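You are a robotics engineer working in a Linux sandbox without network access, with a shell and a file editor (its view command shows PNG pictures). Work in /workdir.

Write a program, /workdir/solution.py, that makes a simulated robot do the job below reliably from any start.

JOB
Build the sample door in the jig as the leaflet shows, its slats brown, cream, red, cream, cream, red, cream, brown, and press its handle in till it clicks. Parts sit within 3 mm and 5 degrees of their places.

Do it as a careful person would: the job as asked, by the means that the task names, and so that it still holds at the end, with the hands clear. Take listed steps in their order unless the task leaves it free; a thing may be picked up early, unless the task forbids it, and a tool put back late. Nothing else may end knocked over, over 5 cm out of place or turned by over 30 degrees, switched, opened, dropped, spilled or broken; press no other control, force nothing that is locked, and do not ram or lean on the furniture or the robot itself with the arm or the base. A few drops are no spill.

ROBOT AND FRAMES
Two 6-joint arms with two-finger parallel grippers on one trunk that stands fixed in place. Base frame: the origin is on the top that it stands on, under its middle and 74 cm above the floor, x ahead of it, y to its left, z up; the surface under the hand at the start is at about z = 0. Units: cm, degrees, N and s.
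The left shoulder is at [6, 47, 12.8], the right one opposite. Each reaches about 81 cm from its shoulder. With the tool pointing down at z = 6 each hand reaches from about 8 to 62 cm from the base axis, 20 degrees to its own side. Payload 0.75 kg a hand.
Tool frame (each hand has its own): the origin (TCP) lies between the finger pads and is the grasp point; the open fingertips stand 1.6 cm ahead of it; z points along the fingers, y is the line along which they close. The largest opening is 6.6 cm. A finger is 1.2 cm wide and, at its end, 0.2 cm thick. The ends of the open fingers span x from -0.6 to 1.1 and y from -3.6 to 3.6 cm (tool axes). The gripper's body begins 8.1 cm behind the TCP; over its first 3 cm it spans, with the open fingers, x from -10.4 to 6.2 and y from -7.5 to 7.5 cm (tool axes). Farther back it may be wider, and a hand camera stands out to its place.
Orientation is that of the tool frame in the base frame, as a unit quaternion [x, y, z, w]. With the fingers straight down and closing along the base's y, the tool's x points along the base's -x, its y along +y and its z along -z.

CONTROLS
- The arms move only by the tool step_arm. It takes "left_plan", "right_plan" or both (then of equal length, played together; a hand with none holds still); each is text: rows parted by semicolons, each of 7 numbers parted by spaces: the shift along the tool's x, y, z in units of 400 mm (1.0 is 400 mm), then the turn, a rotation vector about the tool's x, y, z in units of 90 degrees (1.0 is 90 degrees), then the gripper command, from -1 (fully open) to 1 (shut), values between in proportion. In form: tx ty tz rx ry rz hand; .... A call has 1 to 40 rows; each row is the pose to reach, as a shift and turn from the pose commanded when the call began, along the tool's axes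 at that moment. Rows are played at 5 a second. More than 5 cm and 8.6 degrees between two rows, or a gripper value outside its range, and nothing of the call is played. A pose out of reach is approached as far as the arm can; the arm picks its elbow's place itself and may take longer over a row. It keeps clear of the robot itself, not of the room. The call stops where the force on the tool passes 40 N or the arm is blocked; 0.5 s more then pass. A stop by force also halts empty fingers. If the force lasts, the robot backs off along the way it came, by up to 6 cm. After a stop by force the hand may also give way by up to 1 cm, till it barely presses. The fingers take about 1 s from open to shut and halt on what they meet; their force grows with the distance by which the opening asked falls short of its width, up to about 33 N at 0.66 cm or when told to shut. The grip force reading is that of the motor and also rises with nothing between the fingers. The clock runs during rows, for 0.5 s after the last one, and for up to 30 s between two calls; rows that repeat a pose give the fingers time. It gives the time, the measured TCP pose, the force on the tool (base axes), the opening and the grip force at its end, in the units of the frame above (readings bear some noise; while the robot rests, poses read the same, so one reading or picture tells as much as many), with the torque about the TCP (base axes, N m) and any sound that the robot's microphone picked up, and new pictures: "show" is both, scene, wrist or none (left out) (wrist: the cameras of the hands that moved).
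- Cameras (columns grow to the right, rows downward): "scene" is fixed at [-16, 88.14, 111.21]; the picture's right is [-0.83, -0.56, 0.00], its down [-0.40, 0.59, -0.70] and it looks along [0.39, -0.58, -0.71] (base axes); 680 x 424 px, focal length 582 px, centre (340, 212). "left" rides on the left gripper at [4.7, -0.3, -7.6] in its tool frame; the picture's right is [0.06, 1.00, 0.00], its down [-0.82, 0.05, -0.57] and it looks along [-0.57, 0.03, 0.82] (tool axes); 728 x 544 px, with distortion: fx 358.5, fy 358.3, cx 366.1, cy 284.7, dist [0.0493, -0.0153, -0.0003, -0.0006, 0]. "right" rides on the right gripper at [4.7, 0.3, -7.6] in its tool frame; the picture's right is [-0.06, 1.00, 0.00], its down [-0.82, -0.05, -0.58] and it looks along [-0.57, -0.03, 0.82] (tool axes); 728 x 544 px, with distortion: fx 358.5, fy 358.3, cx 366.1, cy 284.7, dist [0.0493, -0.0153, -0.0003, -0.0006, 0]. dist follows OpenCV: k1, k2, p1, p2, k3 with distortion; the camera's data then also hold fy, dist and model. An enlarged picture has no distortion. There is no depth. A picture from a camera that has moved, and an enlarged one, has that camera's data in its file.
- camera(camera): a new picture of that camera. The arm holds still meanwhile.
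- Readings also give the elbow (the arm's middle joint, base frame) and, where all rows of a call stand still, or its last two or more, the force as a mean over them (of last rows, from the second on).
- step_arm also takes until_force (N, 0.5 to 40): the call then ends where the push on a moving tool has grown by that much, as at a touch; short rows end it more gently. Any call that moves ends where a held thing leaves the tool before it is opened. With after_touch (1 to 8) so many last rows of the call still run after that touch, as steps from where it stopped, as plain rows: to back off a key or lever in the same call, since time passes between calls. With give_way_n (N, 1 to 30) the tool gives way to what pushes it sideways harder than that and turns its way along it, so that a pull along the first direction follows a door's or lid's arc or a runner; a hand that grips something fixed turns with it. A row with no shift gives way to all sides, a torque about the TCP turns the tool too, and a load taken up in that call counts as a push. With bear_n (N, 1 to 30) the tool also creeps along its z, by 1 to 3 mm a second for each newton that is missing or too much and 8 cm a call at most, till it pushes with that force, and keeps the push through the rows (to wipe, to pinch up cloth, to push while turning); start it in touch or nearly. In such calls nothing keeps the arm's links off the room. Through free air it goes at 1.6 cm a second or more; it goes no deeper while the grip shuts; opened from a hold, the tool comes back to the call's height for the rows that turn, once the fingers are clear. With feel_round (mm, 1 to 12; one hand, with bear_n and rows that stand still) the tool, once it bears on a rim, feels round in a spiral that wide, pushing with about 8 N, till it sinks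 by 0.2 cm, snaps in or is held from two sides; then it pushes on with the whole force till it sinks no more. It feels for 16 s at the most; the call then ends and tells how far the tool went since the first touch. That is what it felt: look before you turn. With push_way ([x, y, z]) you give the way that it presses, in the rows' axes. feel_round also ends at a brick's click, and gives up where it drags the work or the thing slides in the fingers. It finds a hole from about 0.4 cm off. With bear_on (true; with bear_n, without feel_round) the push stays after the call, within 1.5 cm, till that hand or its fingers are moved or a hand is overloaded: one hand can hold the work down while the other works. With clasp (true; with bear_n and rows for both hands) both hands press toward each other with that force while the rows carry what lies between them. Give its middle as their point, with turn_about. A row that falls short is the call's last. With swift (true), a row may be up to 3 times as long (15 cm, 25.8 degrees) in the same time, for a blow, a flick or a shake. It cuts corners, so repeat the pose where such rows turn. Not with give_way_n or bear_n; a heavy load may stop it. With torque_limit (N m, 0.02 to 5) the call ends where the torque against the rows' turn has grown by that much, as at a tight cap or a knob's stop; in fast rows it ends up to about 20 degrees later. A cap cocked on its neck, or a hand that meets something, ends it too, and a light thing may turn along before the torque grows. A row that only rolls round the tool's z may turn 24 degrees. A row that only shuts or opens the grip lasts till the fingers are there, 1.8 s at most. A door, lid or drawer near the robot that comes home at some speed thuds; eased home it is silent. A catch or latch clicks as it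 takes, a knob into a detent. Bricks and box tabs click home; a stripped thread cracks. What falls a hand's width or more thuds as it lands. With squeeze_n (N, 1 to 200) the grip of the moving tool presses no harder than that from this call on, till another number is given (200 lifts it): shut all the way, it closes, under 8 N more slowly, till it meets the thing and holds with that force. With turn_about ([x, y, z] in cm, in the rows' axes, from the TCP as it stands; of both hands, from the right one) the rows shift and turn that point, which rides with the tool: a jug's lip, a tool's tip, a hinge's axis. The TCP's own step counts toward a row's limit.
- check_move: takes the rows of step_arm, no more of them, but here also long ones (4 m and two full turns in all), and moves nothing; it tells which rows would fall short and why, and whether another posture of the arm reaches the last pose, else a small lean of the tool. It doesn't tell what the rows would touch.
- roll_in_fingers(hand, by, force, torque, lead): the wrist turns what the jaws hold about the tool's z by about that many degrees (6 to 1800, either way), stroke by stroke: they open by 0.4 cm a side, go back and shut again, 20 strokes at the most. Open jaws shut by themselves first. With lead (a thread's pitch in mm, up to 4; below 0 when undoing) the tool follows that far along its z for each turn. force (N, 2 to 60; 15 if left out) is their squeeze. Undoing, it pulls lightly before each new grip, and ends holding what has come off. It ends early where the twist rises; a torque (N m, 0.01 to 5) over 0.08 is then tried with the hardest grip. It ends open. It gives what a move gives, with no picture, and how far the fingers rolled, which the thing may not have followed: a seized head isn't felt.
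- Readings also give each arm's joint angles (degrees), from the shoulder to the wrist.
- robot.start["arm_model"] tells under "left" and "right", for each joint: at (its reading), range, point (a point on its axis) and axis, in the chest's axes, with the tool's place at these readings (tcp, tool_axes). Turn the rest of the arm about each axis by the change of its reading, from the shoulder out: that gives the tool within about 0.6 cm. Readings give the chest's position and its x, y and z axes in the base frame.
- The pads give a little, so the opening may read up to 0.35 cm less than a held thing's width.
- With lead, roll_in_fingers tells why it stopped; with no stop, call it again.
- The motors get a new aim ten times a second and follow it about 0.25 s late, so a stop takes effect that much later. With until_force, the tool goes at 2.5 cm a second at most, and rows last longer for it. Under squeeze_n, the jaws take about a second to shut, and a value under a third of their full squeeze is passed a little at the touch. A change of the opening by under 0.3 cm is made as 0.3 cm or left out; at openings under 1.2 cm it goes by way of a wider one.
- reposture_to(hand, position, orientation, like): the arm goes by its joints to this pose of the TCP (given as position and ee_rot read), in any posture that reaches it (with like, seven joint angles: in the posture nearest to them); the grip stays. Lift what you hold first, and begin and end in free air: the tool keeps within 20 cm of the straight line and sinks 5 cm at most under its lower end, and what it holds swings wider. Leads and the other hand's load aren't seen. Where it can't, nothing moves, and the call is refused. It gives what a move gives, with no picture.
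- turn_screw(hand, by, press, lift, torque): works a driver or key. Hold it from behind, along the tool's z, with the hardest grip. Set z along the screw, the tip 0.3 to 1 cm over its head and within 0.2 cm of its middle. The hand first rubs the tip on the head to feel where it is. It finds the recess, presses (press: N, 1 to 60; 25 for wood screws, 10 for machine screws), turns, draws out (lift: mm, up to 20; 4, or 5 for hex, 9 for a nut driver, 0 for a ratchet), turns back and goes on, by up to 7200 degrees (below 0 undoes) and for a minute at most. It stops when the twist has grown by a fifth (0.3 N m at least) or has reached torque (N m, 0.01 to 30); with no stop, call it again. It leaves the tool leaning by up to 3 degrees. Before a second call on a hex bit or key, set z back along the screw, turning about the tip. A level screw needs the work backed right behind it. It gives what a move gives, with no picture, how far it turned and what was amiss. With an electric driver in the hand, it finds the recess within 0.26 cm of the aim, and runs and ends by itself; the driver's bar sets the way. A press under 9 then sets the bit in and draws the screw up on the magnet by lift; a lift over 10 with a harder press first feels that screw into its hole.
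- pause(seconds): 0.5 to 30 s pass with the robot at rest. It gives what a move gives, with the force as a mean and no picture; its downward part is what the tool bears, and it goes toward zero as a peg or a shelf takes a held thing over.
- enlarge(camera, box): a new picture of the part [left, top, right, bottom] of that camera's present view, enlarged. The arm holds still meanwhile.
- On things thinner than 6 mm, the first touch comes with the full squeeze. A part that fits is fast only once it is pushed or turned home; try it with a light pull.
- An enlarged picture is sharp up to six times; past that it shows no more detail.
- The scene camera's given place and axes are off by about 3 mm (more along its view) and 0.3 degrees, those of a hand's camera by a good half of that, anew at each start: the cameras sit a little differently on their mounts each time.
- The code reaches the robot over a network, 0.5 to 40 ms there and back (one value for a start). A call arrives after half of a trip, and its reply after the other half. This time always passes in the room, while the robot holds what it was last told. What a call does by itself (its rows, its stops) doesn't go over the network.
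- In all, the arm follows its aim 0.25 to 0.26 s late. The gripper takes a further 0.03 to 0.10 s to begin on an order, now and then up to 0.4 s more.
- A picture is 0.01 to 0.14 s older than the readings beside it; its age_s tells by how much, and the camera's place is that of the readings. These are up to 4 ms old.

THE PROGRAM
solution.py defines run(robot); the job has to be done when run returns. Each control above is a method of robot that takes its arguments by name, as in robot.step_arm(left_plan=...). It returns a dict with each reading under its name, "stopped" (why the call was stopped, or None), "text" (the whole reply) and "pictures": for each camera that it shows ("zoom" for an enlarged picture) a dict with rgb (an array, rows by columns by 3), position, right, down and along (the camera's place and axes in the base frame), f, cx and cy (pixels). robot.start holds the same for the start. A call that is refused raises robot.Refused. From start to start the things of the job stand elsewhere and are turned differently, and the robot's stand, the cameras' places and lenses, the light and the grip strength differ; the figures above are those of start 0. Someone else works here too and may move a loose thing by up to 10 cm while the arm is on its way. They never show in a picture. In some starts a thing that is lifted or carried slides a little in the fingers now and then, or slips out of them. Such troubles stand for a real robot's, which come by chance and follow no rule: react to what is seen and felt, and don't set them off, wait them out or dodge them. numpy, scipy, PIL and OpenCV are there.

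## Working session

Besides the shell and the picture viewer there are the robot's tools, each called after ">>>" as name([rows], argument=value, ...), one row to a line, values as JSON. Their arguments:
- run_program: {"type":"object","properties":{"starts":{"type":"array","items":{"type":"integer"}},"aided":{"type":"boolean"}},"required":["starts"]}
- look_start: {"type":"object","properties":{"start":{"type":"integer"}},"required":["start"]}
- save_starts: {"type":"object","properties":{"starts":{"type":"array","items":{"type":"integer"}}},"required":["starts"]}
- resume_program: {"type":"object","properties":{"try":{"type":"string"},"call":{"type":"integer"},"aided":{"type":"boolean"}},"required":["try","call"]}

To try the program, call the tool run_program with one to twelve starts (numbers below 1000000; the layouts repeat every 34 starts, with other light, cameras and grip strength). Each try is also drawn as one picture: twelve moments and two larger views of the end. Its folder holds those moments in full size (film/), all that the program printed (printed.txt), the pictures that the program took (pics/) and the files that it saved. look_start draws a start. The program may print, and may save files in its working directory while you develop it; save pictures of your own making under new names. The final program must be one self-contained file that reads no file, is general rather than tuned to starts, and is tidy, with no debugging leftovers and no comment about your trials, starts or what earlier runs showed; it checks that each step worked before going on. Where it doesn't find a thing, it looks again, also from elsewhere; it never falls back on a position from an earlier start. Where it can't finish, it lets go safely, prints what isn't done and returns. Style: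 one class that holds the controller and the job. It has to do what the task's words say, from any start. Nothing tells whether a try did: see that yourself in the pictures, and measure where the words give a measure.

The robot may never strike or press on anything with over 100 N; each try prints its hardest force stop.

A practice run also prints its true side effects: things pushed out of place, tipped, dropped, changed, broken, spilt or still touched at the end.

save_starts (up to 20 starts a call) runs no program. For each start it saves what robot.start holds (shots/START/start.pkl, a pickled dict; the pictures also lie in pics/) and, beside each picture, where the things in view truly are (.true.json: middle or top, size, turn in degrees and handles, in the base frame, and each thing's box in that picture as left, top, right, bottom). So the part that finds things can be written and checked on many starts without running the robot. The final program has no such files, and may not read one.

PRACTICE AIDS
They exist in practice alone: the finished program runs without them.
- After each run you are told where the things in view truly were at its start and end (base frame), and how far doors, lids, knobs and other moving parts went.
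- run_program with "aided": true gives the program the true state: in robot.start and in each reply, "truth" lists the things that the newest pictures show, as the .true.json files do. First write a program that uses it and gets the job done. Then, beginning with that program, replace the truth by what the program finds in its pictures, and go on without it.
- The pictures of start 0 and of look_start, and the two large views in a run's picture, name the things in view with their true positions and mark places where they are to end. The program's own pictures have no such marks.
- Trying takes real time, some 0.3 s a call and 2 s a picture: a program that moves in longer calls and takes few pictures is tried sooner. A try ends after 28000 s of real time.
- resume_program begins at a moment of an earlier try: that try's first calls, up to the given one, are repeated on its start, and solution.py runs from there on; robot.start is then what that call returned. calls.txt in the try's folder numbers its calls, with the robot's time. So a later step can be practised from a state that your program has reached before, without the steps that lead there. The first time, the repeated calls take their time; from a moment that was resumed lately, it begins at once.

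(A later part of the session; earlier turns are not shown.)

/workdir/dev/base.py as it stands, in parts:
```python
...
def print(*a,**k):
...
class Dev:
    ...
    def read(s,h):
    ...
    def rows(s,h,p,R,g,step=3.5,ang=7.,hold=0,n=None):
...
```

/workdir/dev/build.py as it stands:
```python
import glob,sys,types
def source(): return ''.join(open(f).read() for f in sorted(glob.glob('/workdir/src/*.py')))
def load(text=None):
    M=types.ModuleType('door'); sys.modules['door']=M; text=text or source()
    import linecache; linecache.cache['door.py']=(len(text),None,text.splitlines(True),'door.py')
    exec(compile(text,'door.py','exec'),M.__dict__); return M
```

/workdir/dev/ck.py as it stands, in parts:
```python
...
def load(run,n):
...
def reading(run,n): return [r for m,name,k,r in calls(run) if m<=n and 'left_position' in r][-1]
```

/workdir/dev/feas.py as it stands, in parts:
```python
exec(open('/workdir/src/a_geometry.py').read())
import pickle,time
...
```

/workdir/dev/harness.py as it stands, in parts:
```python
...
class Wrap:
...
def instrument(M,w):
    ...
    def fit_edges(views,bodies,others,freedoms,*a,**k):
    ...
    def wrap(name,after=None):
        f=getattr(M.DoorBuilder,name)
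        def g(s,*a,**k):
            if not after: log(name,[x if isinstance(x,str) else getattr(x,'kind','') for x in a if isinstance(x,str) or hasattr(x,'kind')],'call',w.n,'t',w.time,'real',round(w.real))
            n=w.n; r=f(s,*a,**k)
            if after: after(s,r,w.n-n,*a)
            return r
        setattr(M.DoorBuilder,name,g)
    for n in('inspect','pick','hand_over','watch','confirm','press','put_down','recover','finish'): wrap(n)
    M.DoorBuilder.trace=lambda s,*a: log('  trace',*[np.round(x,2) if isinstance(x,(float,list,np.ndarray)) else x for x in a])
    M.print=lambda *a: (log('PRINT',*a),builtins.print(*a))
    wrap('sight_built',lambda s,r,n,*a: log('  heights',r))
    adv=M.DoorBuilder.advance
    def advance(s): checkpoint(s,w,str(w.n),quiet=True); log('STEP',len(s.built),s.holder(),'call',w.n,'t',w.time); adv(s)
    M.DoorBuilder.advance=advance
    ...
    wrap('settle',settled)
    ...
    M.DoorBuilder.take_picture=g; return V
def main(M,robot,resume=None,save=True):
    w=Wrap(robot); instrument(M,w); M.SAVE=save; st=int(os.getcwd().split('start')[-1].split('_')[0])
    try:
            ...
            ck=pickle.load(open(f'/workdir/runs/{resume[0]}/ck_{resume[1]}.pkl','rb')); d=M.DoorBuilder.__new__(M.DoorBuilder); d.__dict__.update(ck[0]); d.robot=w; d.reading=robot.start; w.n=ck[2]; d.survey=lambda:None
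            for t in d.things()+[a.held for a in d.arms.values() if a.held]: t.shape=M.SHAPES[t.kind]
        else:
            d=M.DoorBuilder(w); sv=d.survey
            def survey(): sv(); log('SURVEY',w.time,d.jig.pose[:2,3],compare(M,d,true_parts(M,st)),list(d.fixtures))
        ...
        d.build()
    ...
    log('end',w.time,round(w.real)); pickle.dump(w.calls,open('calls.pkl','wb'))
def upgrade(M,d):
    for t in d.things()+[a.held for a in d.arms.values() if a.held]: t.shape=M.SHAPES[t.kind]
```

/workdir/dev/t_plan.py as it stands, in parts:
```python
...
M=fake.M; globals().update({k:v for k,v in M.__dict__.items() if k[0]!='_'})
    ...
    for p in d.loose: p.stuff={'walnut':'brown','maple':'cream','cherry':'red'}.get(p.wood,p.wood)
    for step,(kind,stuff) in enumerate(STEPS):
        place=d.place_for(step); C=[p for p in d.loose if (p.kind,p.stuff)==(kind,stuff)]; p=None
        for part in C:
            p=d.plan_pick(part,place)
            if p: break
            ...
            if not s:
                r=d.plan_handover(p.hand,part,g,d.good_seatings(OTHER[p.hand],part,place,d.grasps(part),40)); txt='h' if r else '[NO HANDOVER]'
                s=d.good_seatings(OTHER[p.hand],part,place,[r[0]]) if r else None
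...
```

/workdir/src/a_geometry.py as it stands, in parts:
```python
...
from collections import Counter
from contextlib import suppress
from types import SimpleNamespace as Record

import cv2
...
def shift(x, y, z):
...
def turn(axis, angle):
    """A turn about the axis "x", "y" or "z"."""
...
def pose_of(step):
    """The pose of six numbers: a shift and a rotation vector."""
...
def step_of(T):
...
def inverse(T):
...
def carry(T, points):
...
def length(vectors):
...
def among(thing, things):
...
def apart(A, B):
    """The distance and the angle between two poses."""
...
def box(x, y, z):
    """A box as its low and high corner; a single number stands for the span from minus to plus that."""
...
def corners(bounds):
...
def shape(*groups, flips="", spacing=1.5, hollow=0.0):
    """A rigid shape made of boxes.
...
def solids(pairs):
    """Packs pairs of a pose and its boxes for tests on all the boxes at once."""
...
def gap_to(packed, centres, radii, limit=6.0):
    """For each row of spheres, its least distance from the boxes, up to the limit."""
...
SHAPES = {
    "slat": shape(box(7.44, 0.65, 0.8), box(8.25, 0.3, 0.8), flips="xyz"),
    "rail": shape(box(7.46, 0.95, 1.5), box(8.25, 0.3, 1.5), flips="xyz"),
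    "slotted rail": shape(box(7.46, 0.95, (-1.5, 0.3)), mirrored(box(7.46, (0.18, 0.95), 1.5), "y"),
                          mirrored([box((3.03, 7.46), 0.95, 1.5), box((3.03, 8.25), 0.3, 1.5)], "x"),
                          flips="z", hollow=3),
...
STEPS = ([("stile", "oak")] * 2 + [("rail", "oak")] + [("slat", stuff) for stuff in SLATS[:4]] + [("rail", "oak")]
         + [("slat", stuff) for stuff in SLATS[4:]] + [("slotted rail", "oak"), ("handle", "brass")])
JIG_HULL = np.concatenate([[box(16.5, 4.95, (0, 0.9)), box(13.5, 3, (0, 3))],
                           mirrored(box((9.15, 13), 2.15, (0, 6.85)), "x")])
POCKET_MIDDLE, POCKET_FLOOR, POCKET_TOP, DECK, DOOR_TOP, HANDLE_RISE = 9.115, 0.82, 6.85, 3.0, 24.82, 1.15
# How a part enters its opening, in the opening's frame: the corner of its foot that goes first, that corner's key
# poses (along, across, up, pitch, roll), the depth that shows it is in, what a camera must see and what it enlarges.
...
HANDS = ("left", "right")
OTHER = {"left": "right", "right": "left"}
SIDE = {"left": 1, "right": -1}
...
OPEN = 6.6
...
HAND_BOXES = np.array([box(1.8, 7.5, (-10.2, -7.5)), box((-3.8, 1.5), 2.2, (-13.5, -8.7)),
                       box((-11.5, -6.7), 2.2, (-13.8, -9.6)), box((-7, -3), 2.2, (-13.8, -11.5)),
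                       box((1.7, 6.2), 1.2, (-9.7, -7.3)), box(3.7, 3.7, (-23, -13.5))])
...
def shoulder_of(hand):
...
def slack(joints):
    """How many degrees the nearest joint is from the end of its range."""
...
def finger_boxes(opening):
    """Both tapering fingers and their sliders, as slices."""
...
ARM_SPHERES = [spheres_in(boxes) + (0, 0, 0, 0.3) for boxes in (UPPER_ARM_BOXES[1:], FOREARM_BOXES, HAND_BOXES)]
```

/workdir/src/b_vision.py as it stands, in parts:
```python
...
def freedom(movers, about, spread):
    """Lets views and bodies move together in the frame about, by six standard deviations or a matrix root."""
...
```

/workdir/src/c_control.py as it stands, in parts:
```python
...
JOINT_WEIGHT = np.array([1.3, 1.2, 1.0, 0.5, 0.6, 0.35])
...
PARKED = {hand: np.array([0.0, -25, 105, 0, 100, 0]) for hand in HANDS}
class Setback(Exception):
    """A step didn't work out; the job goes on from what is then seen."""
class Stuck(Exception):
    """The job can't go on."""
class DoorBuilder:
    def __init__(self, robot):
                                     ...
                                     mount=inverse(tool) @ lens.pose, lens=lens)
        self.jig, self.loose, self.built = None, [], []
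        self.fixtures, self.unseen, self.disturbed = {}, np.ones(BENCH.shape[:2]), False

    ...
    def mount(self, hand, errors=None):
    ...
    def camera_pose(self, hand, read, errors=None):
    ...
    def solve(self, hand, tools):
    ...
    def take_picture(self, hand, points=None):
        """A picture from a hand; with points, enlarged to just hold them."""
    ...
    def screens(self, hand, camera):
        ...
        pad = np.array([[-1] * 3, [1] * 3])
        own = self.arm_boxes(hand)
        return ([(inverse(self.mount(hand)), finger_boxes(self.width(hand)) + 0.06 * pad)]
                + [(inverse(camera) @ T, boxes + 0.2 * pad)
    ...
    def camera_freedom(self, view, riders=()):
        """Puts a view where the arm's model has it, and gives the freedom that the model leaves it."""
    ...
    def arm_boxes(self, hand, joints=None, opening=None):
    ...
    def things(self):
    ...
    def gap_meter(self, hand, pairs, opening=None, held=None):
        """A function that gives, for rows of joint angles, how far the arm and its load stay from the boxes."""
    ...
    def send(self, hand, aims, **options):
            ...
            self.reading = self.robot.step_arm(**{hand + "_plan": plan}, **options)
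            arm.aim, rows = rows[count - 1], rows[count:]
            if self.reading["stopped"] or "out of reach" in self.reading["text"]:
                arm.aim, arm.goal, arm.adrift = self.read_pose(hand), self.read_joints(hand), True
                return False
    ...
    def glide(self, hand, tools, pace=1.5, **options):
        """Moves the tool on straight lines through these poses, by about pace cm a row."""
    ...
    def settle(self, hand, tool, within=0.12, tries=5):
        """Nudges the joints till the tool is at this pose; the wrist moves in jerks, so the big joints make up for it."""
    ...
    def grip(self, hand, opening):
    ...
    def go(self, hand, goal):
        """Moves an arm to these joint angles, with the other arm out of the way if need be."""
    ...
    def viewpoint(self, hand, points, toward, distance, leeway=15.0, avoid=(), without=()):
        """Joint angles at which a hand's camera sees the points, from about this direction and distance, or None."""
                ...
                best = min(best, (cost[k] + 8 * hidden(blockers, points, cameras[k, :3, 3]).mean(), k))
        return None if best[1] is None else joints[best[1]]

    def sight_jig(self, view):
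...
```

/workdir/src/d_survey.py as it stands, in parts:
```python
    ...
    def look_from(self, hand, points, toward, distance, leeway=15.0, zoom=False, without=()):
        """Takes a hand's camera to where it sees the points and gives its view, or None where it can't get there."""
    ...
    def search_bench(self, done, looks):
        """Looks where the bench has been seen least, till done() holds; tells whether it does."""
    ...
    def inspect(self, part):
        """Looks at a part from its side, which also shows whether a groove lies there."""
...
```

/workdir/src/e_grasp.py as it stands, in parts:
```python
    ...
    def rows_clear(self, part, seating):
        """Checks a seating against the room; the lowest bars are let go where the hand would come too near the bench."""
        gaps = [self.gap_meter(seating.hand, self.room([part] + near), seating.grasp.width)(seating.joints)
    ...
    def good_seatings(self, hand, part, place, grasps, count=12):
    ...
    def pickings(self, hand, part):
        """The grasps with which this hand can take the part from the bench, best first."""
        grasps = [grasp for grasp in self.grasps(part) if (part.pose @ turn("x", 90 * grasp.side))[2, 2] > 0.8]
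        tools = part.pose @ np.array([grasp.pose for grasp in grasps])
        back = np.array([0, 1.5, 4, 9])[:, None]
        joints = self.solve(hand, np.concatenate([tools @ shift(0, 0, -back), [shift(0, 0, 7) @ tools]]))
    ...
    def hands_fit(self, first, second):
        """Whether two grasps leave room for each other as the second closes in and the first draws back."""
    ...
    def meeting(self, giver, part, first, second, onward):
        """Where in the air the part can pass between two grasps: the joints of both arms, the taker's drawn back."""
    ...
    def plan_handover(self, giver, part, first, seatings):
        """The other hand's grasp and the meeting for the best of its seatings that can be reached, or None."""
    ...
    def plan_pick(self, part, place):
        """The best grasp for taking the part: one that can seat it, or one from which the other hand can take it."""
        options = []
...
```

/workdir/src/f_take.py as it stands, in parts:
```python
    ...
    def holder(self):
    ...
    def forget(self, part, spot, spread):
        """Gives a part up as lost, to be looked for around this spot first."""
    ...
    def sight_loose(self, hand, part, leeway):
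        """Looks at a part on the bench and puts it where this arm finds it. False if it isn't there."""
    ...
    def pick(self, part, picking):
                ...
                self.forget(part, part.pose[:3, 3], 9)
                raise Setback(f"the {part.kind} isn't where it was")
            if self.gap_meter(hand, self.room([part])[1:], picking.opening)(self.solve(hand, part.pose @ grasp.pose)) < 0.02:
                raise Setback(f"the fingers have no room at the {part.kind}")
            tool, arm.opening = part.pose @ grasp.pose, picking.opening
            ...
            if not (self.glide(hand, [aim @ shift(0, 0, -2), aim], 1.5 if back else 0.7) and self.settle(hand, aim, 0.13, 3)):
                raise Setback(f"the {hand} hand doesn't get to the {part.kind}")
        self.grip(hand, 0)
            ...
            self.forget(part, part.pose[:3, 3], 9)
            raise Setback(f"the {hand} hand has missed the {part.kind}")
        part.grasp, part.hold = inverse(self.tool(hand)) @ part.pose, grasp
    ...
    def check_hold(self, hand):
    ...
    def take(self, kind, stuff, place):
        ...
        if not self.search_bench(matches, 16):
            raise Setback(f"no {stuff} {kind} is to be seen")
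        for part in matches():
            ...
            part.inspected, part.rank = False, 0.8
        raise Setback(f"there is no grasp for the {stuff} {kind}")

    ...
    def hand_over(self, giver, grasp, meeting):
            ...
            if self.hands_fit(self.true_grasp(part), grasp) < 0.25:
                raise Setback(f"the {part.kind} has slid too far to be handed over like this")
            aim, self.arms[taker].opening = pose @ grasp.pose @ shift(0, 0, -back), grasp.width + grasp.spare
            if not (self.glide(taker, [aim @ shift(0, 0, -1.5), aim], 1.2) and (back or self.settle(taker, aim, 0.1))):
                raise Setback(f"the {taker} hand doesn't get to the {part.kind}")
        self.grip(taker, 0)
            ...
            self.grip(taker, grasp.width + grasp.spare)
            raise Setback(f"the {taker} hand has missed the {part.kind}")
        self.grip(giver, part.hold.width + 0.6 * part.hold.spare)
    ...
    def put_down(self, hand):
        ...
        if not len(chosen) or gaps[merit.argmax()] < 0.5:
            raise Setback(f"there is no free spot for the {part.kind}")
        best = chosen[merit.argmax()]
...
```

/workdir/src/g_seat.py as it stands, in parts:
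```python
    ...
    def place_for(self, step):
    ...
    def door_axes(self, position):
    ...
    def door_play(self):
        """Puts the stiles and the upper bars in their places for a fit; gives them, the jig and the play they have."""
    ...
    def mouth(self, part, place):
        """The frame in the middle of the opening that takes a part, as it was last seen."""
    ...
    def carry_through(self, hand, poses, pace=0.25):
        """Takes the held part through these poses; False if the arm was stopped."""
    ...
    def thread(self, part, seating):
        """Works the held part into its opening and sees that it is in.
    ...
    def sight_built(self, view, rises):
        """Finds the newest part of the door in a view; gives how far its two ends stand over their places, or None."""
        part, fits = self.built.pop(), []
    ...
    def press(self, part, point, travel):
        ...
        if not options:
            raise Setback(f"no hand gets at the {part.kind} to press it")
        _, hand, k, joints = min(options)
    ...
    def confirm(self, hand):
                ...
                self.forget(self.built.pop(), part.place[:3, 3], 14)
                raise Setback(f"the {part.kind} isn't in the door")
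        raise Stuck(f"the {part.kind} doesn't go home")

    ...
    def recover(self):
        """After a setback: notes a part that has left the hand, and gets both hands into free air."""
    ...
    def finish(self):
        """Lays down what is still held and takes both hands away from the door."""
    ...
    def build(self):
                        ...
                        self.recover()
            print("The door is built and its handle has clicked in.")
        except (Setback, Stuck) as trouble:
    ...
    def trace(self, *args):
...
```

View /workdir/pics/m.png

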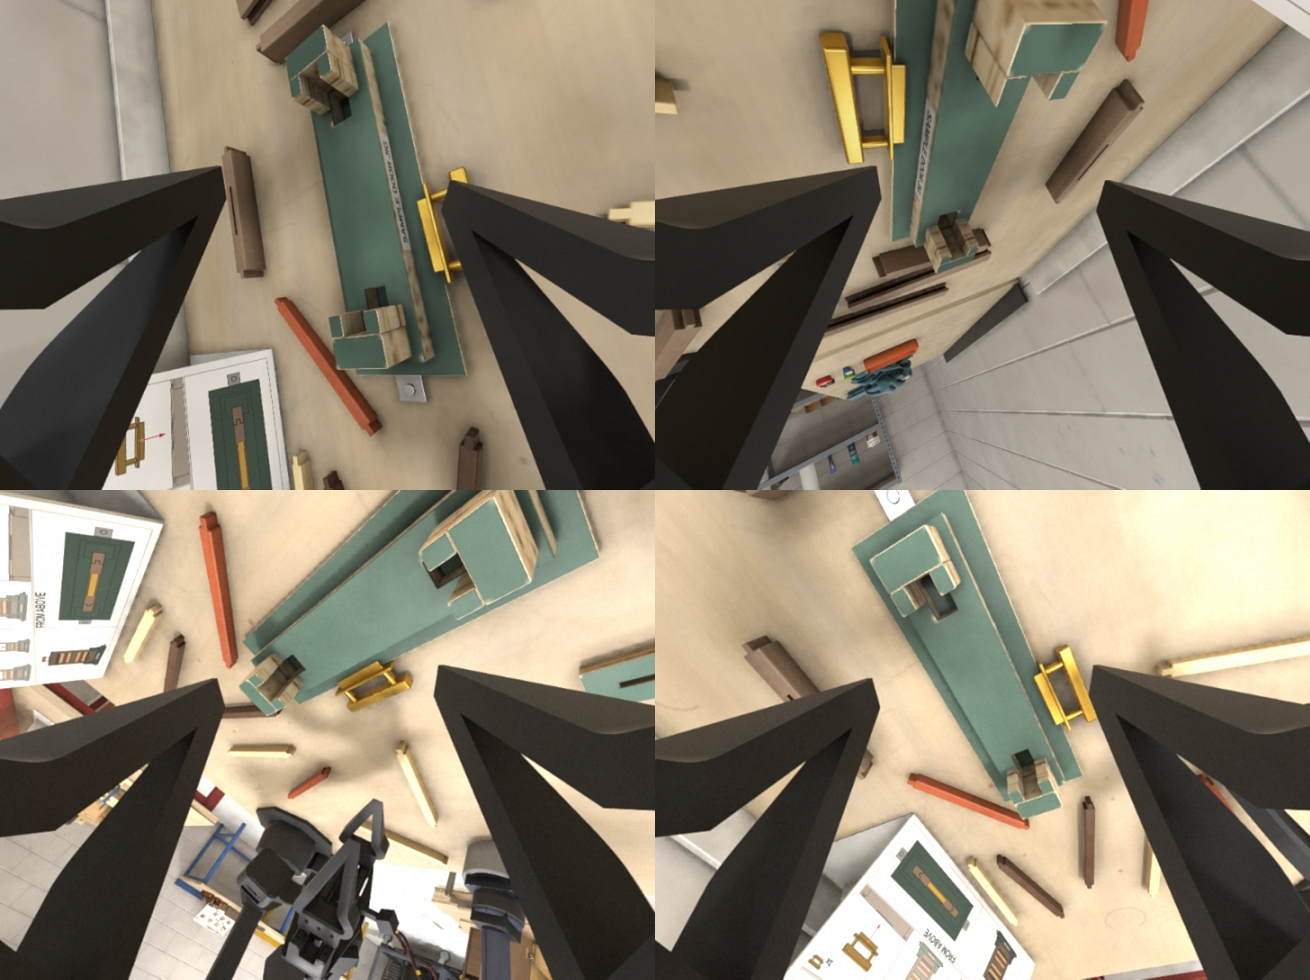

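```bash
cd /workdir && cp -r src dev/src_016 && python - <<'EOF'
import re
p='src/a_geometry.py'; s=open(p).read()
s=s.replace("from contextlib import suppress\n","from contextlib import suppress\nfrom functools import cache\n")
s=s.replace('''# How a part enters its opening''','''DOOR_HULL = box(12.2, 2.5, (0, DOOR_TOP + 1.5))
# How a part enters its opening''')
s+='''
HAND_CORNERS = np.concatenate([corners(bounds) for bounds in HAND_BOXES])


@cache
def grasps_for(kind):
    """The ways to hold a part, as tool poses in its frame: from which side, at which spot and with what lean."""
    grasps, handle = [], kind == "handle"
    half, middle = (np.array([4.2, 0.6, 0.6]), shift(0, 0, 1.45)) if handle else (SHAPES[kind].half, np.eye(4))
    packed, hand = solids([(np.eye(4), SHAPES[kind].bounds)]), ARM_SPHERES[2]
    for side in range(4):
        spots = {"stile": range(-8, 9, 2), "handle": [(-3, 0, 3), (-1, 0, 1), (), (-1, 0, 1)][side]}.get(
            kind, (-5, -4, -3, -1, 0, 1, 3, 4, 5))
        width, depth = 2 * half[1 + side % 2], min(half[2 - side % 2] - 0.22, 0.75)
        for spot, lean, flip in itertools.product(spots, (-45, -35, -25, -12, 0, 12, 25, 35, 45), (0, 180)):
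            pose = (middle @ turn("x", 90 * side) @ shift(spot, 0, -depth) @ turn("y", lean)
                    @ shift(-0.5 * np.sign(lean), 0, 0) @ turn("x", 180) @ turn("z", flip) @ shift(-0.6, 0, -1.6))
            if gap_to(packed, carry(pose, hand[:, :3]), hand[:, 3]) > 0.3:
                grasps.append(Record(pose=pose, middle=middle, side=side, spot=spot, lean=lean, width=width,
                                     spare=1.1 if handle and side % 2 else 2.3))
    return grasps
'''
open(p,'w').write(s)
p='src/c_control.py'; s=open(p).read()
s=s.replace('''        self.jig, self.loose, self.built = None, [], []
''','''        self.jig, self.loose, self.built, self.confirmed, self.clicked = None, [], [], 0, False
''')
s=s.replace('''            arm.aim, rows = rows[count - 1], rows[count:]
''','''            arm.aim, rows = rows[count - 1], rows[count:]
            self.clicked |= any(sound in str(self.reading.get("heard")) for sound in ("snap", "click"))
''')
s=s.replace('''        own = self.arm_boxes(hand)
        return ([(inverse(self.mount(hand)), finger_boxes(self.width(hand)) + 0.06 * pad)]''','''        own, opening = self.arm_boxes(hand), self.width(hand) + (0.42 if self.arms[hand].held else 0)
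        return ([(inverse(self.mount(hand)), finger_boxes(opening) + 0.06 * pad)]''')
s=s.replace('''        return None if best[1] is None else joints[best[1]]
''','''        if best[1] is None and leeway < 45:
            return self.viewpoint(hand, points, toward, 1.05 * distance, leeway + 12, avoid, without)
        return None if best[1] is None else joints[best[1]]
''')
open(p,'w').write(s)
EOF
python dev/edit.py <<'EOF'
@@ delete grasps
@@ seat_route
    def retreat(self, part, tools):
        """Two poses by which the hand leaves a seated part; from a bar it goes square to the door, which keeps it level."""
        if part.kind in ("stile", "handle"):
            return [tools @ shift(0, 0, -3), tools @ shift(0, 0, -8)]
        normal = self.jig.pose[:3, 1]
        free = shift(*np.multiply.outer(normal, -2.8 * np.sign(tools[..., :3, 2] @ normal))) @ tools
        return [free, shift(0, 0, 1.8) @ free @ shift(0, 0, -5)]

    def rows_clear(self, part, seating):
        """Checks a seating against the room; the lowest bars are let go where the hand would come too near the bench."""
        hand, grasp = seating.hand, seating.grasp
        meter = self.gap_meter(hand, self.room([part]), grasp.width)
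        clear = meter(seating.joints) > 0.2
        if clear[0]:
            leaving = self.solve(hand, np.array(self.retreat(part, seating.route @ grasp.pose)))
            clear &= self.gap_meter(hand, self.room([part] + self.built), grasp.width)(seating.joints) > 0.7
        count = np.argmin(np.r_[clear, False])
        while count and (meter(leaving[:, count - 1]).min() < 0.5 or slack(leaving[:, count - 1]).min() < 0):
            count -= 1
        if count == 0:
            return False
        height = seating.route[count - 1, 2, 3]
        fall = height - seating.route[-1, 2, 3]
        seating.route, seating.joints, seating.cost = seating.route[:count], seating.joints[:count], seating.cost + fall / 1.5
        balanced = abs(grasp.spot) < (0.7 if part.kind == "rail" else 1.6)
        return fall < 0.1 or (part.kind not in ("stile", "handle") and height < 13 and balanced)

    def pickings(self, hand, part, rolls=(0,), pairs=None):
        """The grasps with which this hand can take the part from the bench, best first.

        With a roll, the hand leans across the part, which then turns to suit the closing fingers.
        """
        options = [(grasp, roll) for grasp in grasps_for(part.kind) for roll in rolls
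                   if (part.pose @ turn("x", 90 * grasp.side))[2, 2] > 0.8]
        if not options:
            return []
        first, angles = options[0][0], np.array([roll for _, roll in options])
        rolled = first.middle @ turn("x", angles) @ inverse(first.middle)
        rises = shift(0, 0, 0.5 * (first.width + 1.1) * abs(np.sin(np.radians(angles))))
        tools = rises @ part.pose @ rolled @ np.array([grasp.pose for grasp, _ in options])
        back = np.array([0, 1.5, 4, 9])[:, None]
        joints = self.solve(hand, np.concatenate([tools @ shift(0, 0, -back), [shift(0, 0, 7) @ tools]]))
        room, found = slack(joints).min(0), []
        meters = {spare: self.gap_meter(hand, pairs or self.room([part])[1:], first.width + spare) for spare in (first.spare, 1.1)}
        high = (carry(tools, HAND_CORNERS)[..., 2].min(1) > 1.2) & (carry(tools, corners(finger_boxes(0)[0]))[..., 2].min(1) > -0.15)
        for k in np.nonzero(high & (room > 3) & (abs(np.diff(joints[:4], axis=0)).max((0, 2)) < 30))[0]:
            grasp, roll = options[k]
            gap, spare = max((min(gaps(joints[:, k]).min(), 0.8) + 0.2 * spare, spare) for spare, gaps in meters.items()
                             if spare == 1.1 or not roll)
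            gap -= 0.2 * spare
            if gap > 0.1:
                cost = (abs(grasp.lean) / 25 + abs(roll) / 8 + 15 / room[k] + 0.5 / gap
                        + length((joints[3, k] - PARKED[hand]) * JOINT_WEIGHT) / 150)
                found.append(Record(cost=cost, hand=hand, grasp=grasp, opening=grasp.width + spare, joints=joints[3, k],
                                    rolled=rolled[k], rise=rises[k]))
        return sorted(found, key=lambda picking: picking.cost)

    def plan_pick(self, part, place, rolls):
        """The best grasp for taking the part: one that can seat it, or one from which the other hand can take it."""
        options = []
        for hand in HANDS:
            pickings = self.pickings(hand, part, rolls)
            if not pickings:
                continue
            for seating in self.good_seatings(hand, part, place, [picking.grasp for picking in pickings], 8):
                picking = next(picking for picking in pickings if picking.grasp is seating.grasp)
                options.append((picking.cost + seating.cost, picking, None))
            onward = self.good_seatings(OTHER[hand], part, place, grasps_for(part.kind), 40)
            for picking in pickings[:60]:
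                seating = next((s for s in onward if self.hands_fit(picking.grasp, s.grasp) > 0.9), None)
                if seating:
                    options.append((picking.cost + seating.cost + 3 + abs(picking.grasp.spot) / 4, picking, onward))
        for _, picking, onward in sorted(options, key=lambda option: option[0])[:12]:
            if onward is None or self.plan_handover(picking.hand, part, picking.grasp, onward):
                return picking
        return None

    def any_picking(self, part, pairs=None, rolls=(0, -15, 15, -28, 28)):
        """The best grasp for only moving a part, or None."""
        return min((picking for hand in HANDS for picking in self.pickings(hand, part, rolls, pairs)),
                   key=lambda picking: picking.cost + abs(picking.grasp.spot) / 3, default=None)
@@ holder
    def pick(self, part, picking):
        hand, grasp, arm = picking.hand, picking.grasp, self.arms[picking.hand]
        arm.opening = OPEN
        self.go(hand, picking.joints)
        for back, leeway in ((2.5, 0.6), (0, 0.15)):
            if not self.sight_loose(hand, part, leeway):
                self.forget(part, part.pose[:3, 3], 9)
                raise Setback(f"the {part.kind} isn't where it was")
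            tool, arm.opening = picking.rise @ part.pose @ picking.rolled @ grasp.pose, picking.opening
            if self.gap_meter(hand, self.room([part])[1:], picking.opening)(self.solve(hand, tool)) < -0.1:
                raise Setback(f"the fingers have no room at the {part.kind}")
            aim = tool @ shift(0, 0, -back)
            if not self.glide(hand, [aim @ shift(0, 0, -2), aim], 1.5 if back else 0.7):
                raise Setback(f"the {hand} hand was stopped at the {part.kind}")
            self.settle(hand, aim, 0.13, 3)
        if not self.settle(hand, tool, 0.15, 3):
            part.inspected, part.rank = False, 0.8
            raise Setback(f"the {hand} hand doesn't get to the {part.kind}")
        self.grip(hand, 0)
        if not self.holds(hand, grasp):
            self.grip(hand, picking.opening)
            self.forget(part, part.pose[:3, 3], 9)
            raise Setback(f"the {hand} hand has missed the {part.kind}")
        self.loose = [other for other in self.loose if other is not part]
        self.note_hold(hand, part, grasp, part.pose @ picking.rolled)
        self.glide(hand, [shift(0, 0, 1.5) @ tool, shift(0, 0, 7) @ tool], 1.2)
        self.check_hold(hand)

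    def note_hold(self, hand, part, hold, pose):
        """Notes that a hand has shut on a part that was at this pose; the pads bring it square and into their middle.

        part.in_hand is how it lies in the hand; part.grasp also takes in what the arm's model is off by just now.
        """
        off = step_of(inverse(self.tool(hand)) @ pose @ hold.pose)
        part.grasp = part.in_hand = pose_of(off * (1, 0, 1, 0, 1, 0)) @ inverse(hold.pose)
        part.hold, self.arms[hand].held = hold, part

    def holds(self, hand, grasp):
        return -0.45 < self.width(hand) - grasp.width < 0.45

    def take(self, kind, stuff, place):
        """Picks up a part of this kind and stuff or, where the fingers can't get at one, a part that is in their way."""
        def matches():
            return sorted((part for part in self.loose if (part.kind, part.stuff) == (kind, stuff)), key=lambda p: -p.rank)

        if not self.search_bench(matches, 16):
            raise Setback(f"no {stuff} {kind} is to be seen")
        for rolls, part in itertools.product(((0,), (-15, 15), (-28, 28)), matches()):
            if not part.inspected and (kind == "stile" or part.rank < 1.1):
                return self.inspect(part)
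            picking = self.plan_pick(part, place, rolls)
            if picking:
                return self.pick(part, picking)
        for part in matches():
            near = sorted(self.loose, key=lambda other: length(other.pose[:3, 3] - part.pose[:3, 3]))
            for other in near[:5]:
                picking = self.any_picking(part, self.room([part, other])[1:]) and self.any_picking(other)
                if picking:
                    return self.pick(other, picking)
        for part in matches():
            part.inspected, part.rank = False, 0.8
        raise Setback(f"there is no grasp for the {stuff} {kind}")

    def make_room(self):
        """Picks up a part that the door would later put out of reach; False if there is none."""
        pairs = self.room(self.loose)[1:] + [(self.jig.pose, DOOR_HULL)]
        for part in self.loose:
            if part.kind != "stile" and not self.any_picking(part, pairs, (0,)):
                if not part.inspected and part.rank < 1.1:
                    self.inspect(part)
                    return True
                picking = self.any_picking(part)
                if picking:
                    self.pick(part, picking)
                    return True
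        return False

    def sight_held(self, hand, leeway, view=None, bodies=(), freedoms=()):
        """Fits the part in this hand in the hand's own view, and with other bodies in a view from the other hand.

        The part may have slid or pivoted between the pads. This gives its pose, or None if it isn't made out.
        """
        self.check_hold(hand)
        part, own = self.arms[hand].held, self.take_picture(hand)
        tool = self.camera_pose(hand, own.read) @ inverse(self.mount(hand))
        pads, views = shift(0.6, 0, 0.8), [own] if view is None else [own, view]
        others = [other for other in self.things() if not among(other, bodies)]
        starts, fits = [body.pose for body in bodies], []
        slips = [(2, 0), (-2, 0), (4, 0), (-4, 0)] + [(0, side * pivot) for pivot in (12, 24, 36, 48) for side in (1, -1)]
        for number, (slide, pivot) in enumerate([(0, 0), (0, 0)] + slips):
            seen = Record(shape=part.shape, pose=tool @ pads @ turn("y", pivot) @ inverse(pads) @ part.in_hand @ shift(slide, 0, 0))
            for body, pose in zip(bodies, starts):
                body.pose = pose
            spread = np.r_[0.4, 0, 0.3, 0, 4, 0] * (1.8 if number else leeway) + (0, 0.05, 0, 1.2, 0, 0.6)
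            cameras = [self.camera_freedom(own, [seen])] + [self.camera_freedom(other) for other in views[1:]]
            fit_edges(views, [seen, *bodies], others, [freedom([seen], tool @ pads, spread), *cameras, *freedoms])
            merit = (seen.found * seen.shown + 1) / (seen.shown + 2) - 0.04 * min(number, 2.5)
            fits.append(Record(merit=merit, pose=seen.pose, poses=[thing.pose for thing in (*views, *bodies)]))
            if max(fit.merit for fit in fits) > (0.8 if number else 0.85):
                break
        best = max(fits, key=lambda fit: fit.merit)
        made_out = best.merit > (0.72 if view is None else 0.64)
        for thing, pose in zip((*views, *bodies), best.poses) if made_out else zip(bodies, starts):
            thing.pose = pose
        if not made_out:
            return None
        part.in_hand = self.mount(hand) @ inverse(own.pose) @ best.pose
        part.grasp = part.in_hand if view is None else inverse(tool) @ best.pose
        return best.pose

    def hand_over(self, giver, grasp, meeting):
        taker, part = OTHER[giver], self.arms[giver].held
        planned = part.in_hand
        self.go(giver, meeting.give)
        self.sight_held(giver, 1.0)
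        far, angle = apart(planned, part.in_hand)
        if far > 1 or angle > 8:
            return
        self.arms[taker].opening = OPEN
        self.go(taker, meeting.take)
        for back, leeway in ((3.0, 1.0), (0, 0.4)):
            view = self.take_picture(taker)
            pose = self.sight_held(giver, leeway, view)
            if pose is None:
                raise Setback(f"the {part.kind} isn't made out in the {giver} hand")
            pose = self.camera_pose(taker, view.read) @ inverse(view.pose) @ pose
            if self.hands_fit(self.true_grasp(part), grasp) < 0.25:
                raise Setback(f"the {part.kind} has slid too far to be handed over like this")
            aim, self.arms[taker].opening = pose @ grasp.pose @ shift(0, 0, -back), grasp.width + grasp.spare
            if not self.glide(taker, [aim @ shift(0, 0, -1.5), aim], 1.2):
                raise Setback(f"the {taker} hand was stopped at the {part.kind}")
        if not self.settle(taker, aim, 0.18):
            raise Setback(f"the {taker} hand doesn't get to the {part.kind}")
        self.check_hold(giver)
        self.grip(taker, 0)
        if not self.holds(taker, grasp):
            self.grip(taker, grasp.width + grasp.spare)
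            raise Setback(f"the {taker} hand has missed the {part.kind}")
        opening, self.arms[giver].held = part.hold.width + 0.6 * part.hold.spare, None
        self.note_hold(taker, part, grasp, pose)
        self.grip(giver, opening)
        self.glide(giver, [self.tool(giver) @ shift(0, 0, -7)])
        self.arms[giver].opening = OPEN

    def true_grasp(self, part):
        """The grasp as the part now lies in the hand; its spot is where the fingertips reach farthest over the part."""
        pose, axes = inverse(part.in_hand), part.hold.middle @ turn("x", 90 * part.hold.side)
        tips = carry(inverse(axes) @ pose, [(0.1, 0, 1.6), (1.1, 0, 1.6)])
        spot = np.interp(tips[0, 2] - tips[1, 2], (-0.2, 0.2), tips[:, 0])
        return Record(**{**vars(part.hold), "pose": pose, "spot": spot})

    def put_down(self, hand):
        """Lays the held part on a free spot of the bench, well within reach and away from the jig."""
        arm, count = self.arms[hand], 4000
        part = arm.held
        height = 0.67 if part.kind == "handle" and part.hold.side % 2 else part.shape.half[2 - part.hold.side % 2]
        x, y, heading = self.random.uniform((14, -44, 0), (48, 44, 360), (count, 3)).T
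        poses = shift(x, y, height + 0.1) @ turn("z", heading) @ turn("x", -90 * part.hold.side)
        joints = self.solve(hand, shift(0, 0, np.array([0, 7]))[:, None] @ poses @ inverse(part.in_hand))
        chosen = np.nonzero(slack(joints).min(0) > 6)[0][:800]
        gaps = self.gap_meter(hand, self.room()[1:], part.hold.width + 2, part)(joints[0, chosen])
        from_jig = gap_to(solids([(self.jig.pose, JIG_HULL)]), poses[chosen, None, :3, 3], np.zeros(1), 14)
        reach = length(poses[chosen, :2, 3] - shoulder_of(hand)[:2, 3])
        merit = 2 * np.minimum(gaps, 2.5) + from_jig / 4 - abs(reach - 36) / 10
        if not len(chosen) or gaps[merit.argmax()] < 0.5:
            raise Setback(f"there is no free spot for the {part.kind}")
        best = chosen[merit.argmax()]
        self.go(hand, joints[1, best])
        self.sight_held(hand, 1.0)
        self.glide(hand, [poses[best] @ inverse(part.in_hand)], 0.8)
        self.grip(hand, part.hold.width + 0.7 * part.hold.spare)
        part.pose, part.rank, part.inspected, arm.held = shift(0, 0, -0.1) @ poses[best], 1.2, True, None
        self.loose.append(part)
        self.glide(hand, [self.tool(hand) @ shift(0, 0, -7)])
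@@ place_for
    def sight_at_door(self, hand, points, leeway):
        pose = self.sight_held(hand, leeway, self.take_picture(OTHER[hand], points), *self.door_play())
        if pose is None:
            raise Setback(f"the {self.arms[hand].held.kind} isn't made out over the door")
        return pose

    def seat(self, part, seating):
        """Threads the held part in, lets it down and lets go of it; a bar gets no room to tilt between the fingers."""
        hand, arm = seating.hand, self.arms[seating.hand]
        self.clicked = False
        self.thread(part, seating)
        if part.kind == "stile":
            foot = self.mouth(part, seating.place) @ shift(0, 0, POCKET_FLOOR - POCKET_TOP)
            self.carry_through(hand, [foot @ shift(out, 0, up) @ turn("y", -lean) @ inverse(foot) @ seating.place
                                      for out, up, lean in ((0.25, 3.2, 3), (0.25, 1.2, 3), (0.05, 0.6, 1), (0, 0, 0))], 0.4)
        elif part.kind != "handle":
            self.carry_through(hand, seating.route[-1:], 0.8)
        self.grip(hand, part.hold.width + {"stile": 1.6, "handle": 0.6}.get(part.kind, 0.06))
        part.pose = part.place = seating.place
        part.hand, arm.held = hand, None
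        self.built.append(part)
        self.glide(hand, self.retreat(part, self.tool(hand)), 1.5)

    def sight_built(self, view, guesses):
        """Finds the newest part of the door in a view; gives how far its two ends stand over their places, or None."""
        part, fits = self.built.pop(), []
        for guess in guesses:
            bodies, freedoms = self.door_play()
            seen = Record(shape=part.shape, pose=guess)
            play = [0.06, 0.15, 0.5, 0.5, 0.5, 1] if part.kind == "stile" else [0.05, 0.13, 0.5, 1.5, 2.5, 0.6]
            free = freedom([seen], self.door_axes(guess[:3, 3]), play)
            others = [other for other in self.things() if not among(other, bodies)]
            fit_edges([view], [seen, *bodies], others, [free, self.camera_freedom(view), *freedoms])
            ends = carry(seen.pose, part.shape.bounds * (1, 0, 0)) - carry(part.place, part.shape.bounds * (1, 0, 0))
            if seen.shown >= 10 and seen.found > 0.72 and ends[:, 2].min() > -0.4:
                fits.append(Record(merit=seen.found - 0.05 * (ends[:, 2].max() > 0.3), pose=seen.pose, camera=view.pose,
                                   heights=ends[:, 2]))
                if fits[-1].merit > 0.85:
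                    break
        self.door_play()
        self.built.append(part)
        if not fits:
            return None
        best = max(fits, key=lambda fit: fit.merit)
        part.pose, view.pose = best.pose, best.camera
        return best.heights

    def hangs(self, part):
        """The poses in which a part may have come to rest on its way down, lowest first."""
        about = self.door_axes(part.place[:3, 3])
        if part.kind in ("stile", "handle"):
            return [shift(0, 0, rise) @ part.place for rise in np.arange(0, 6 if part.kind == "stile" else 1, 0.9)]
        return [shift(0, 0, rise + abs(tilt) / 7.2) @ about @ turn("y", tilt) @ inverse(about) @ part.place
                for rise in np.arange(0, DOOR_TOP + 2.5 - about[2, 3], 1.3) for tilt in (0, 8, -8, 16, -16)]

    def press(self, part, point, travel):
        """Presses down on a point of a built part with shut fingers, till it clicks or stands firm."""
        across, along, twist = np.array(list(itertools.product(range(-80, 81, 10), range(-60, 61, 10), range(0, 360, 90)))).T
        tools = (self.door_axes(point) @ turn("x", across) @ turn("y", along) @ turn("x", 180) @ turn("z", twist)
                 @ shift(-0.6, 0, -1.6))
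        force = 33 if part.kind == "handle" else 18
        heights, options = shift(0, 0, np.array([3.5, 1, -travel, -travel - 2.5]))[:, None], []
        for hand in HANDS:
            joints = self.solve(hand, heights @ tools)
            room = slack(joints).min(0)
            cost = abs(across) / 12 + abs(along) / 25 + 40 / np.maximum(room, 1) + (twist % 180 == 0)
            chosen = np.nonzero((room > 5) & (abs(np.diff(joints, axis=0)).max((0, 2)) < 20))[0]
            gaps = self.gap_meter(hand, self.room([part]), 0)
            options += itertools.islice(((cost[k], hand, k, joints[0, k]) for k in chosen[np.argsort(cost[chosen])]
                                         if gaps(joints[:3, k]).min() > 0.4), 1)
        if not options:
            raise Setback(f"no hand gets at the {part.kind} to press it")
        _, hand, k, joints = min(options)
        self.arms[hand].opening = OPEN
        self.go(hand, joints)
        view, tool = self.take_picture(hand), inverse(part.pose) @ tools[k]
        seen = self.sight_built(view, [part.pose]) is not None
        tool = self.camera_pose(hand, view.read) @ inverse(view.pose) @ part.pose @ tool if seen else tools[k]
        self.grip(hand, 0)
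        self.glide(hand, [shift(0, 0, 0.8) @ tool], 0.8)
        self.settle(hand, shift(0, 0, 0.8) @ tool)
        resting, self.clicked = self.reading[hand + "_force"][2], False
        for down in np.arange(0, travel + 7, 0.5):
            went = self.glide(hand, [shift(0, 0, -down) @ tool], 0.25)
            push, sunk = abs(self.reading[hand + "_force"][2] - resting), tool[2, 3] - self.tool(hand)[2, 3]
            self.trace("press", down, push, sunk, self.clicked)
            if self.clicked or not went or push > force or sunk > travel + 1.2:
                break
        self.glide(hand, [shift(0, 0, 3.5) @ tool], 0.8)

    def confirm(self):
        """Sees that the newest part sits in its place, and presses it down where it stands high or has to click."""
        part = self.built[-1]
        hand, presses, misses = part.hand, 0, 0
        heights = self.sight_built(self.take_picture(hand), [part.place])
        if heights is not None and heights.max() > 0.22 and part.kind != "handle":
            heights = None
        while presses < 5:
            if heights is not None:
                if heights.max() < (0.35 if presses else 0.22) and (self.clicked or part.kind != "handle"):
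                    part.pose, self.confirmed = part.place, len(self.built)
                    return
                top = part.pose[:3, 3] + (0, 0, abs(part.place[2, :3]) @ part.shape.half)
                if part.kind not in ("stile", "handle"):
                    top += part.pose[:3, 0] * np.clip(10 * (heights[1] - heights[0]), -4.5, 4.5)
                self.press(part, top, max(top[2] - part.place[2, 3] - abs(part.place[2, :3]) @ part.shape.half, 0))
                presses += 1
            points = carry(part.pose, corners(part.shape.bounds + [[-1], [1]]))
            view = self.look_from(hand, points, (-1, 0.5 * SIDE[hand], 0.6), 26, without=self.built + [self.jig])
            heights = view and self.sight_built(view, self.hangs(part))
            if heights is None:
                hand, misses = OTHER[hand], misses + 1
            if misses >= 4:
                self.forget(self.built.pop(), part.place[:3, 3], 14)
                raise Setback(f"the {part.kind} isn't in the door")
        raise Stuck(f"the {part.kind} doesn't go home")

    def advance(self):
        """Does the next thing that the next part needs: picking it up, handing it over, seating it or checking it."""
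        step, hand = len(self.built), self.holder()
        if self.confirmed < step:
            return self.confirm()
        place = self.place_for(step)
        if hand is None:
            return (step == 0 and self.make_room()) or self.take(*STEPS[step], place)
        part = self.arms[hand].held
        self.sight_held(hand, 1.0)
        if (part.kind, part.stuff) != STEPS[step]:
            return self.put_down(hand)
        seatings = self.good_seatings(hand, part, place, [self.true_grasp(part)])
        if seatings:
            return self.seat(part, seatings[0])
        onward = self.good_seatings(OTHER[hand], part, place, grasps_for(part.kind), 40)
        plan = self.plan_handover(hand, part, self.true_grasp(part), onward)
        return self.hand_over(hand, *plan) if plan else self.put_down(hand)

    def build(self):
        tries = Counter()
        try:
            self.survey()
            while self.confirmed < len(STEPS):
                tries[self.confirmed] += 1
                if tries[self.confirmed] > 45:
                    raise Stuck(f"the {STEPS[self.confirmed][0]} can't be brought into its place")
                try:
                    self.advance()
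                except Setback as trouble:
                    print(f"Part {self.confirmed + 1}: {trouble}.")
                    tries[self.confirmed] += 2
                    with suppress(Setback):
                        self.recover()
            print("The door is built and its handle has clicked in.")
        except (Setback, Stuck) as trouble:
            left = ", ".join(f"{stuff} {kind}" for kind, stuff in STEPS[self.confirmed:])
            print(f"Not done: {trouble}. Not in place: {left}.")
        self.finish()
EOF
python - <<'EOF'
p='/workdir/dev/harness.py'; s=open(p).read()
s=s.replace('''def upgrade(M,d):
    for t in d.things()+[a.held for a in d.arms.values() if a.held]: t.shape=M.SHAPES[t.kind]
''','''def upgrade(M,d):
    for t in d.things()+[a.held for a in d.arms.values() if a.held]: t.shape=M.SHAPES[t.kind]
    d.__dict__.setdefault('confirmed',len(d.built)); d.__dict__.setdefault('clicked',False)
    for a in d.arms.values():
        if a.held:
            a.held.__dict__.setdefault('in_hand',a.held.grasp); a.held.hold.__dict__.setdefault('middle',M.grasps_for(a.held.kind)[0].middle)
''')
s=s.replace('''            for t in d.things()+[a.held for a in d.arms.values() if a.held]: t.shape=M.SHAPES[t.kind]
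        else:''','''            upgrade(M,d)
            if tweak: tweak(d)
        else:''').replace("def main(M,robot,resume=None,save=True):","def main(M,robot,resume=None,save=True,tweak=None):")
s=s.replace("'put_down','recover','finish'): wrap(n)","'put_down','finish'): wrap(n)")
open(p,'w').write(s)
p='/workdir/dev/t_plan.py'; s=open(p).read()
s=s.replace("d.grasps(part)","grasps_for(part.kind)").replace("p=d.plan_pick(part,place)","p=d.plan_pick(part,place,(0,)) or d.plan_pick(part,place,(-15,15))")
s=s.replace("    for step,(kind,stuff) in enumerate(STEPS):","    pairs=d.room(d.loose)[1:]+[(d.jig.pose,DOOR_HULL)]; out+=[f'[MOVE {p.kind} {p.pose[:2,3].round()} {bool(d.any_picking(p))}]' for p in d.loose if p.kind!='stile' and not d.any_picking(p,pairs,(0,))]\n    for step,(kind,stuff) in enumerate(STEPS):")
open(p,'w').write(s)
EOF
cd dev && time python t_plan.py 015_start0 015_start5 015_start23 015_start30 016_start3
```

```text
deleted grasps
0 [41. -5.] [MOVE handle [35. -1.] True] rd rd rh(6) lh(3) lh lh lh rh lh lh lh lh rh rd3 15s
5 [41.  0.] [MOVE slat [56.  7.] True] rd rd lh(5) lh(3) lh lh lh rh lh lh lh lh rh rd3 16s
23 [41. 10.] rh rd lh(5) lh(3) lh lh lh rh lh lh lh lh rh rd3 14s
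30 [41. 10.] [MOVE rail [57. 13.] True] rh rd lh(5) lh(3) lh lh lh lh lh lh lh lh rh rd3 14s
3 [ 36. -11.] rd rd lh(5) lh(3) lh rh lh rh lh lh lh lh rh rd3 18s
real	1m17.975s
user	1m14.996s
sys	0m0.368s
```

```bash
cd /workdir && ls runs/016_start3 | tr '\n' ' ' && cat > solution.py <<'EOF'
import sys; sys.path.insert(0,'/workdir/dev')
from harness import *
M=build.load()
def tweak(d):
    d.confirmed=2; d.built[-1].hand='left'; M.STEPS[3:]=[]
def run(robot): main(M,robot,resume=('016_start3',199),tweak=tweak)
EOF
grep STEP runs/016_start3/dev.txt | tail -n 9 | head -3
```

```text
calls.pkl calls.txt ck_112.pkl ck_120.pkl ck_128.pkl ck_138.pkl ck_152.pkl ck_158.pkl ck_166.pkl ck_180.pkl ck_228.pkl ck_230.pkl ck_232.pkl ck_234.pkl ck_236.pkl ck_238.pkl ck_240.pkl ck_242.pkl ck_244.pkl ck_246.pkl ck_248.pkl ck_250.pkl ck_252.pkl ck_254.pkl ck_256.pkl ck_45.pkl ck_47.pkl ck_55.pkl ck_73.pkl ck_75.pkl ck_83.pkl ck_86.pkl ck_88.pkl ck_90.pkl ck_92.pkl ck_94.pkl ck_96.pkl dev.txt film film.png fits pics printed.txt solution.py STEP 3 None call 246 t 436.5
STEP 3 None call 246 t 436.5
STEP 3 None call 248 t 443.6
```

```bash
cd /workdir && sed -i 's/199/228/' solution.py && grep -n "call 19[5-9]\|call 2[0-2]" runs/016_start3/dev.txt | grep -v "  fit" | head; grep "trace press" runs/016_start3/dev.txt | head -30
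```

```text
178:press ['rail'] call 197 t 324.5 real 278
225:press ['rail'] call 227 t 366.4 real 303
227:recover [] call 227 t 366.4 real 303
228:STEP 3 None call 228 t 371.0
229:inspect ['slat'] call 228 t 371.0 real 305
  trace press 0.0 0.9 -0.06 [0.1 0.4 1.1] False
  trace press 0.35 1.5 0.22 [ 0.3 -0.1  0.5] False
  trace press 0.7 0.2 0.59 [1.  0.9 2.2] False
  trace press 1.05 1.0 0.96 [0.4 0.3 1. ] False
  trace press 1.4 0.5 1.27 [-0.2  0.4  1.5] False
  trace press 1.75 1.8 1.63 [0.2 0.8 0.2] False
  trace press 2.1 1.0 1.99 [0.3 1.  1. ] False
  trace press 2.45 0.6 2.34 [-0.3  0.8  1.4] False
  trace press 2.8 0.4 2.7 [0.1 1.7 1.6] False
  trace press 3.15 2.1 3.01 [ 0.   1.2 -0.1] False
  trace press 3.5 1.6 3.41 [0.4 0.1 0.4] False
  trace press 3.85 0.6 3.7 [0.2 0.4 1.4] False
  trace press 4.2 0.0 4.1 [1. 0. 2.] False
  trace press 4.55 0.6 4.42 [ 0.2 -0.2  1.4] False
  trace press 4.9 0.4 4.77 [0.5 0.6 1.6] False
  trace press 5.25 1.2 5.21 [0.  0.4 0.8] False
  trace press 5.6 0.5 5.48 [0.8 0.1 1.5] False
  trace press 5.95 0.8 5.79 [0.2 0.  1.2] False
  trace press 6.3 0.2 6.16 [-0.1  0.2  1.8] False
  trace press 6.65 2.1 6.53 [-0.4  0.8 -0.1] False
  trace press 7.0 5.2 6.68 [-2.3 -0.8  7.2] False
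  trace press 7.35 11.9 6.7 [-4.6 -3.3 13.9] False
  trace press 7.7 13.3 6.71 [-5.2 -4.6 15.3] False
```

>>> resume_program(try="016_start3", call=228)

```text
start 3: the program ran to its end; ended at 469 s after 69 calls; force stops 0; side effects: none; picture: runs/018_start3/film.png
truly, at the start (base frame, cm): grooved oak stile middle [47.3, -41.6, 1.0], turned -87.0 degrees; grooved oak stile middle [43.5, -51.4, 1.0], turned -79.0 degrees; plain oak rail middle [24.8, -9.4, 1.5], turned -95.0 degrees; walnut slat middle [42.7, 21.9, 0.8], turned -85.0 degrees; maple slat middle [24.2, 26.0, 0.8], turned -90.0 degrees; cherry slat middle [54.6, -16.4, 0.8], turned -124.0 degrees; maple slat middle [33.6, 24.9, 0.8], turned -96.0 degrees; plain oak rail middle [22.8, -37.9, 1.5], turned 18.0 degrees; maple slat middle [49.1, 16.1, 0.8], turned -81.0 degrees; cherry slat middle [12.3, 8.7, 0.8], turned -106.0 degrees; maple slat middle [19.4, 16.3, 0.8], turned -97.0 degrees; walnut slat middle [32.8, 8.5, 0.8], turned -5.0 degrees; slotted oak rail middle [11.0, -14.7, 1.5], turned -73.0 degrees; brass carrying handle middle [12.6, -27.3, 0.7], turned -7.0 degrees; leaflet middle [62.6, 25.5, 13.3], turned -90.0 degrees
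truly, at the end (base frame, cm): grooved oak stile middle [36.0, -19.1, 12.8], turned -90.0 degrees; grooved oak stile middle [36.1, -0.8, 12.9], turned 90.0 degrees; plain oak rail middle [24.8, -9.4, 1.5], turned -95.0 degrees; walnut slat middle [42.7, 21.9, 0.8], turned -85.0 degrees; maple slat middle [24.2, 26.0, 0.8], turned -90.0 degrees; cherry slat middle [54.6, -16.4, 0.8], turned -124.0 degrees; maple slat middle [33.6, 24.9, 0.8], turned -96.0 degrees; plain oak rail middle [36.1, -10.0, 6.6], turned -90.0 degrees; maple slat middle [49.1, 16.1, 0.8], turned -81.0 degrees; cherry slat middle [12.3, 8.7, 0.8], turned -106.0 degrees; maple slat middle [19.4, 16.3, 0.8], turned -97.0 degrees; walnut slat middle [32.8, 8.5, 0.8], turned -5.0 degrees; slotted oak rail middle [11.0, -14.7, 1.5], turned -73.0 degrees; brass carrying handle middle [12.6, -27.3, 0.7], turned -7.0 degrees
Not done: the rail doesn't go home. Not in place: oak rail.
```

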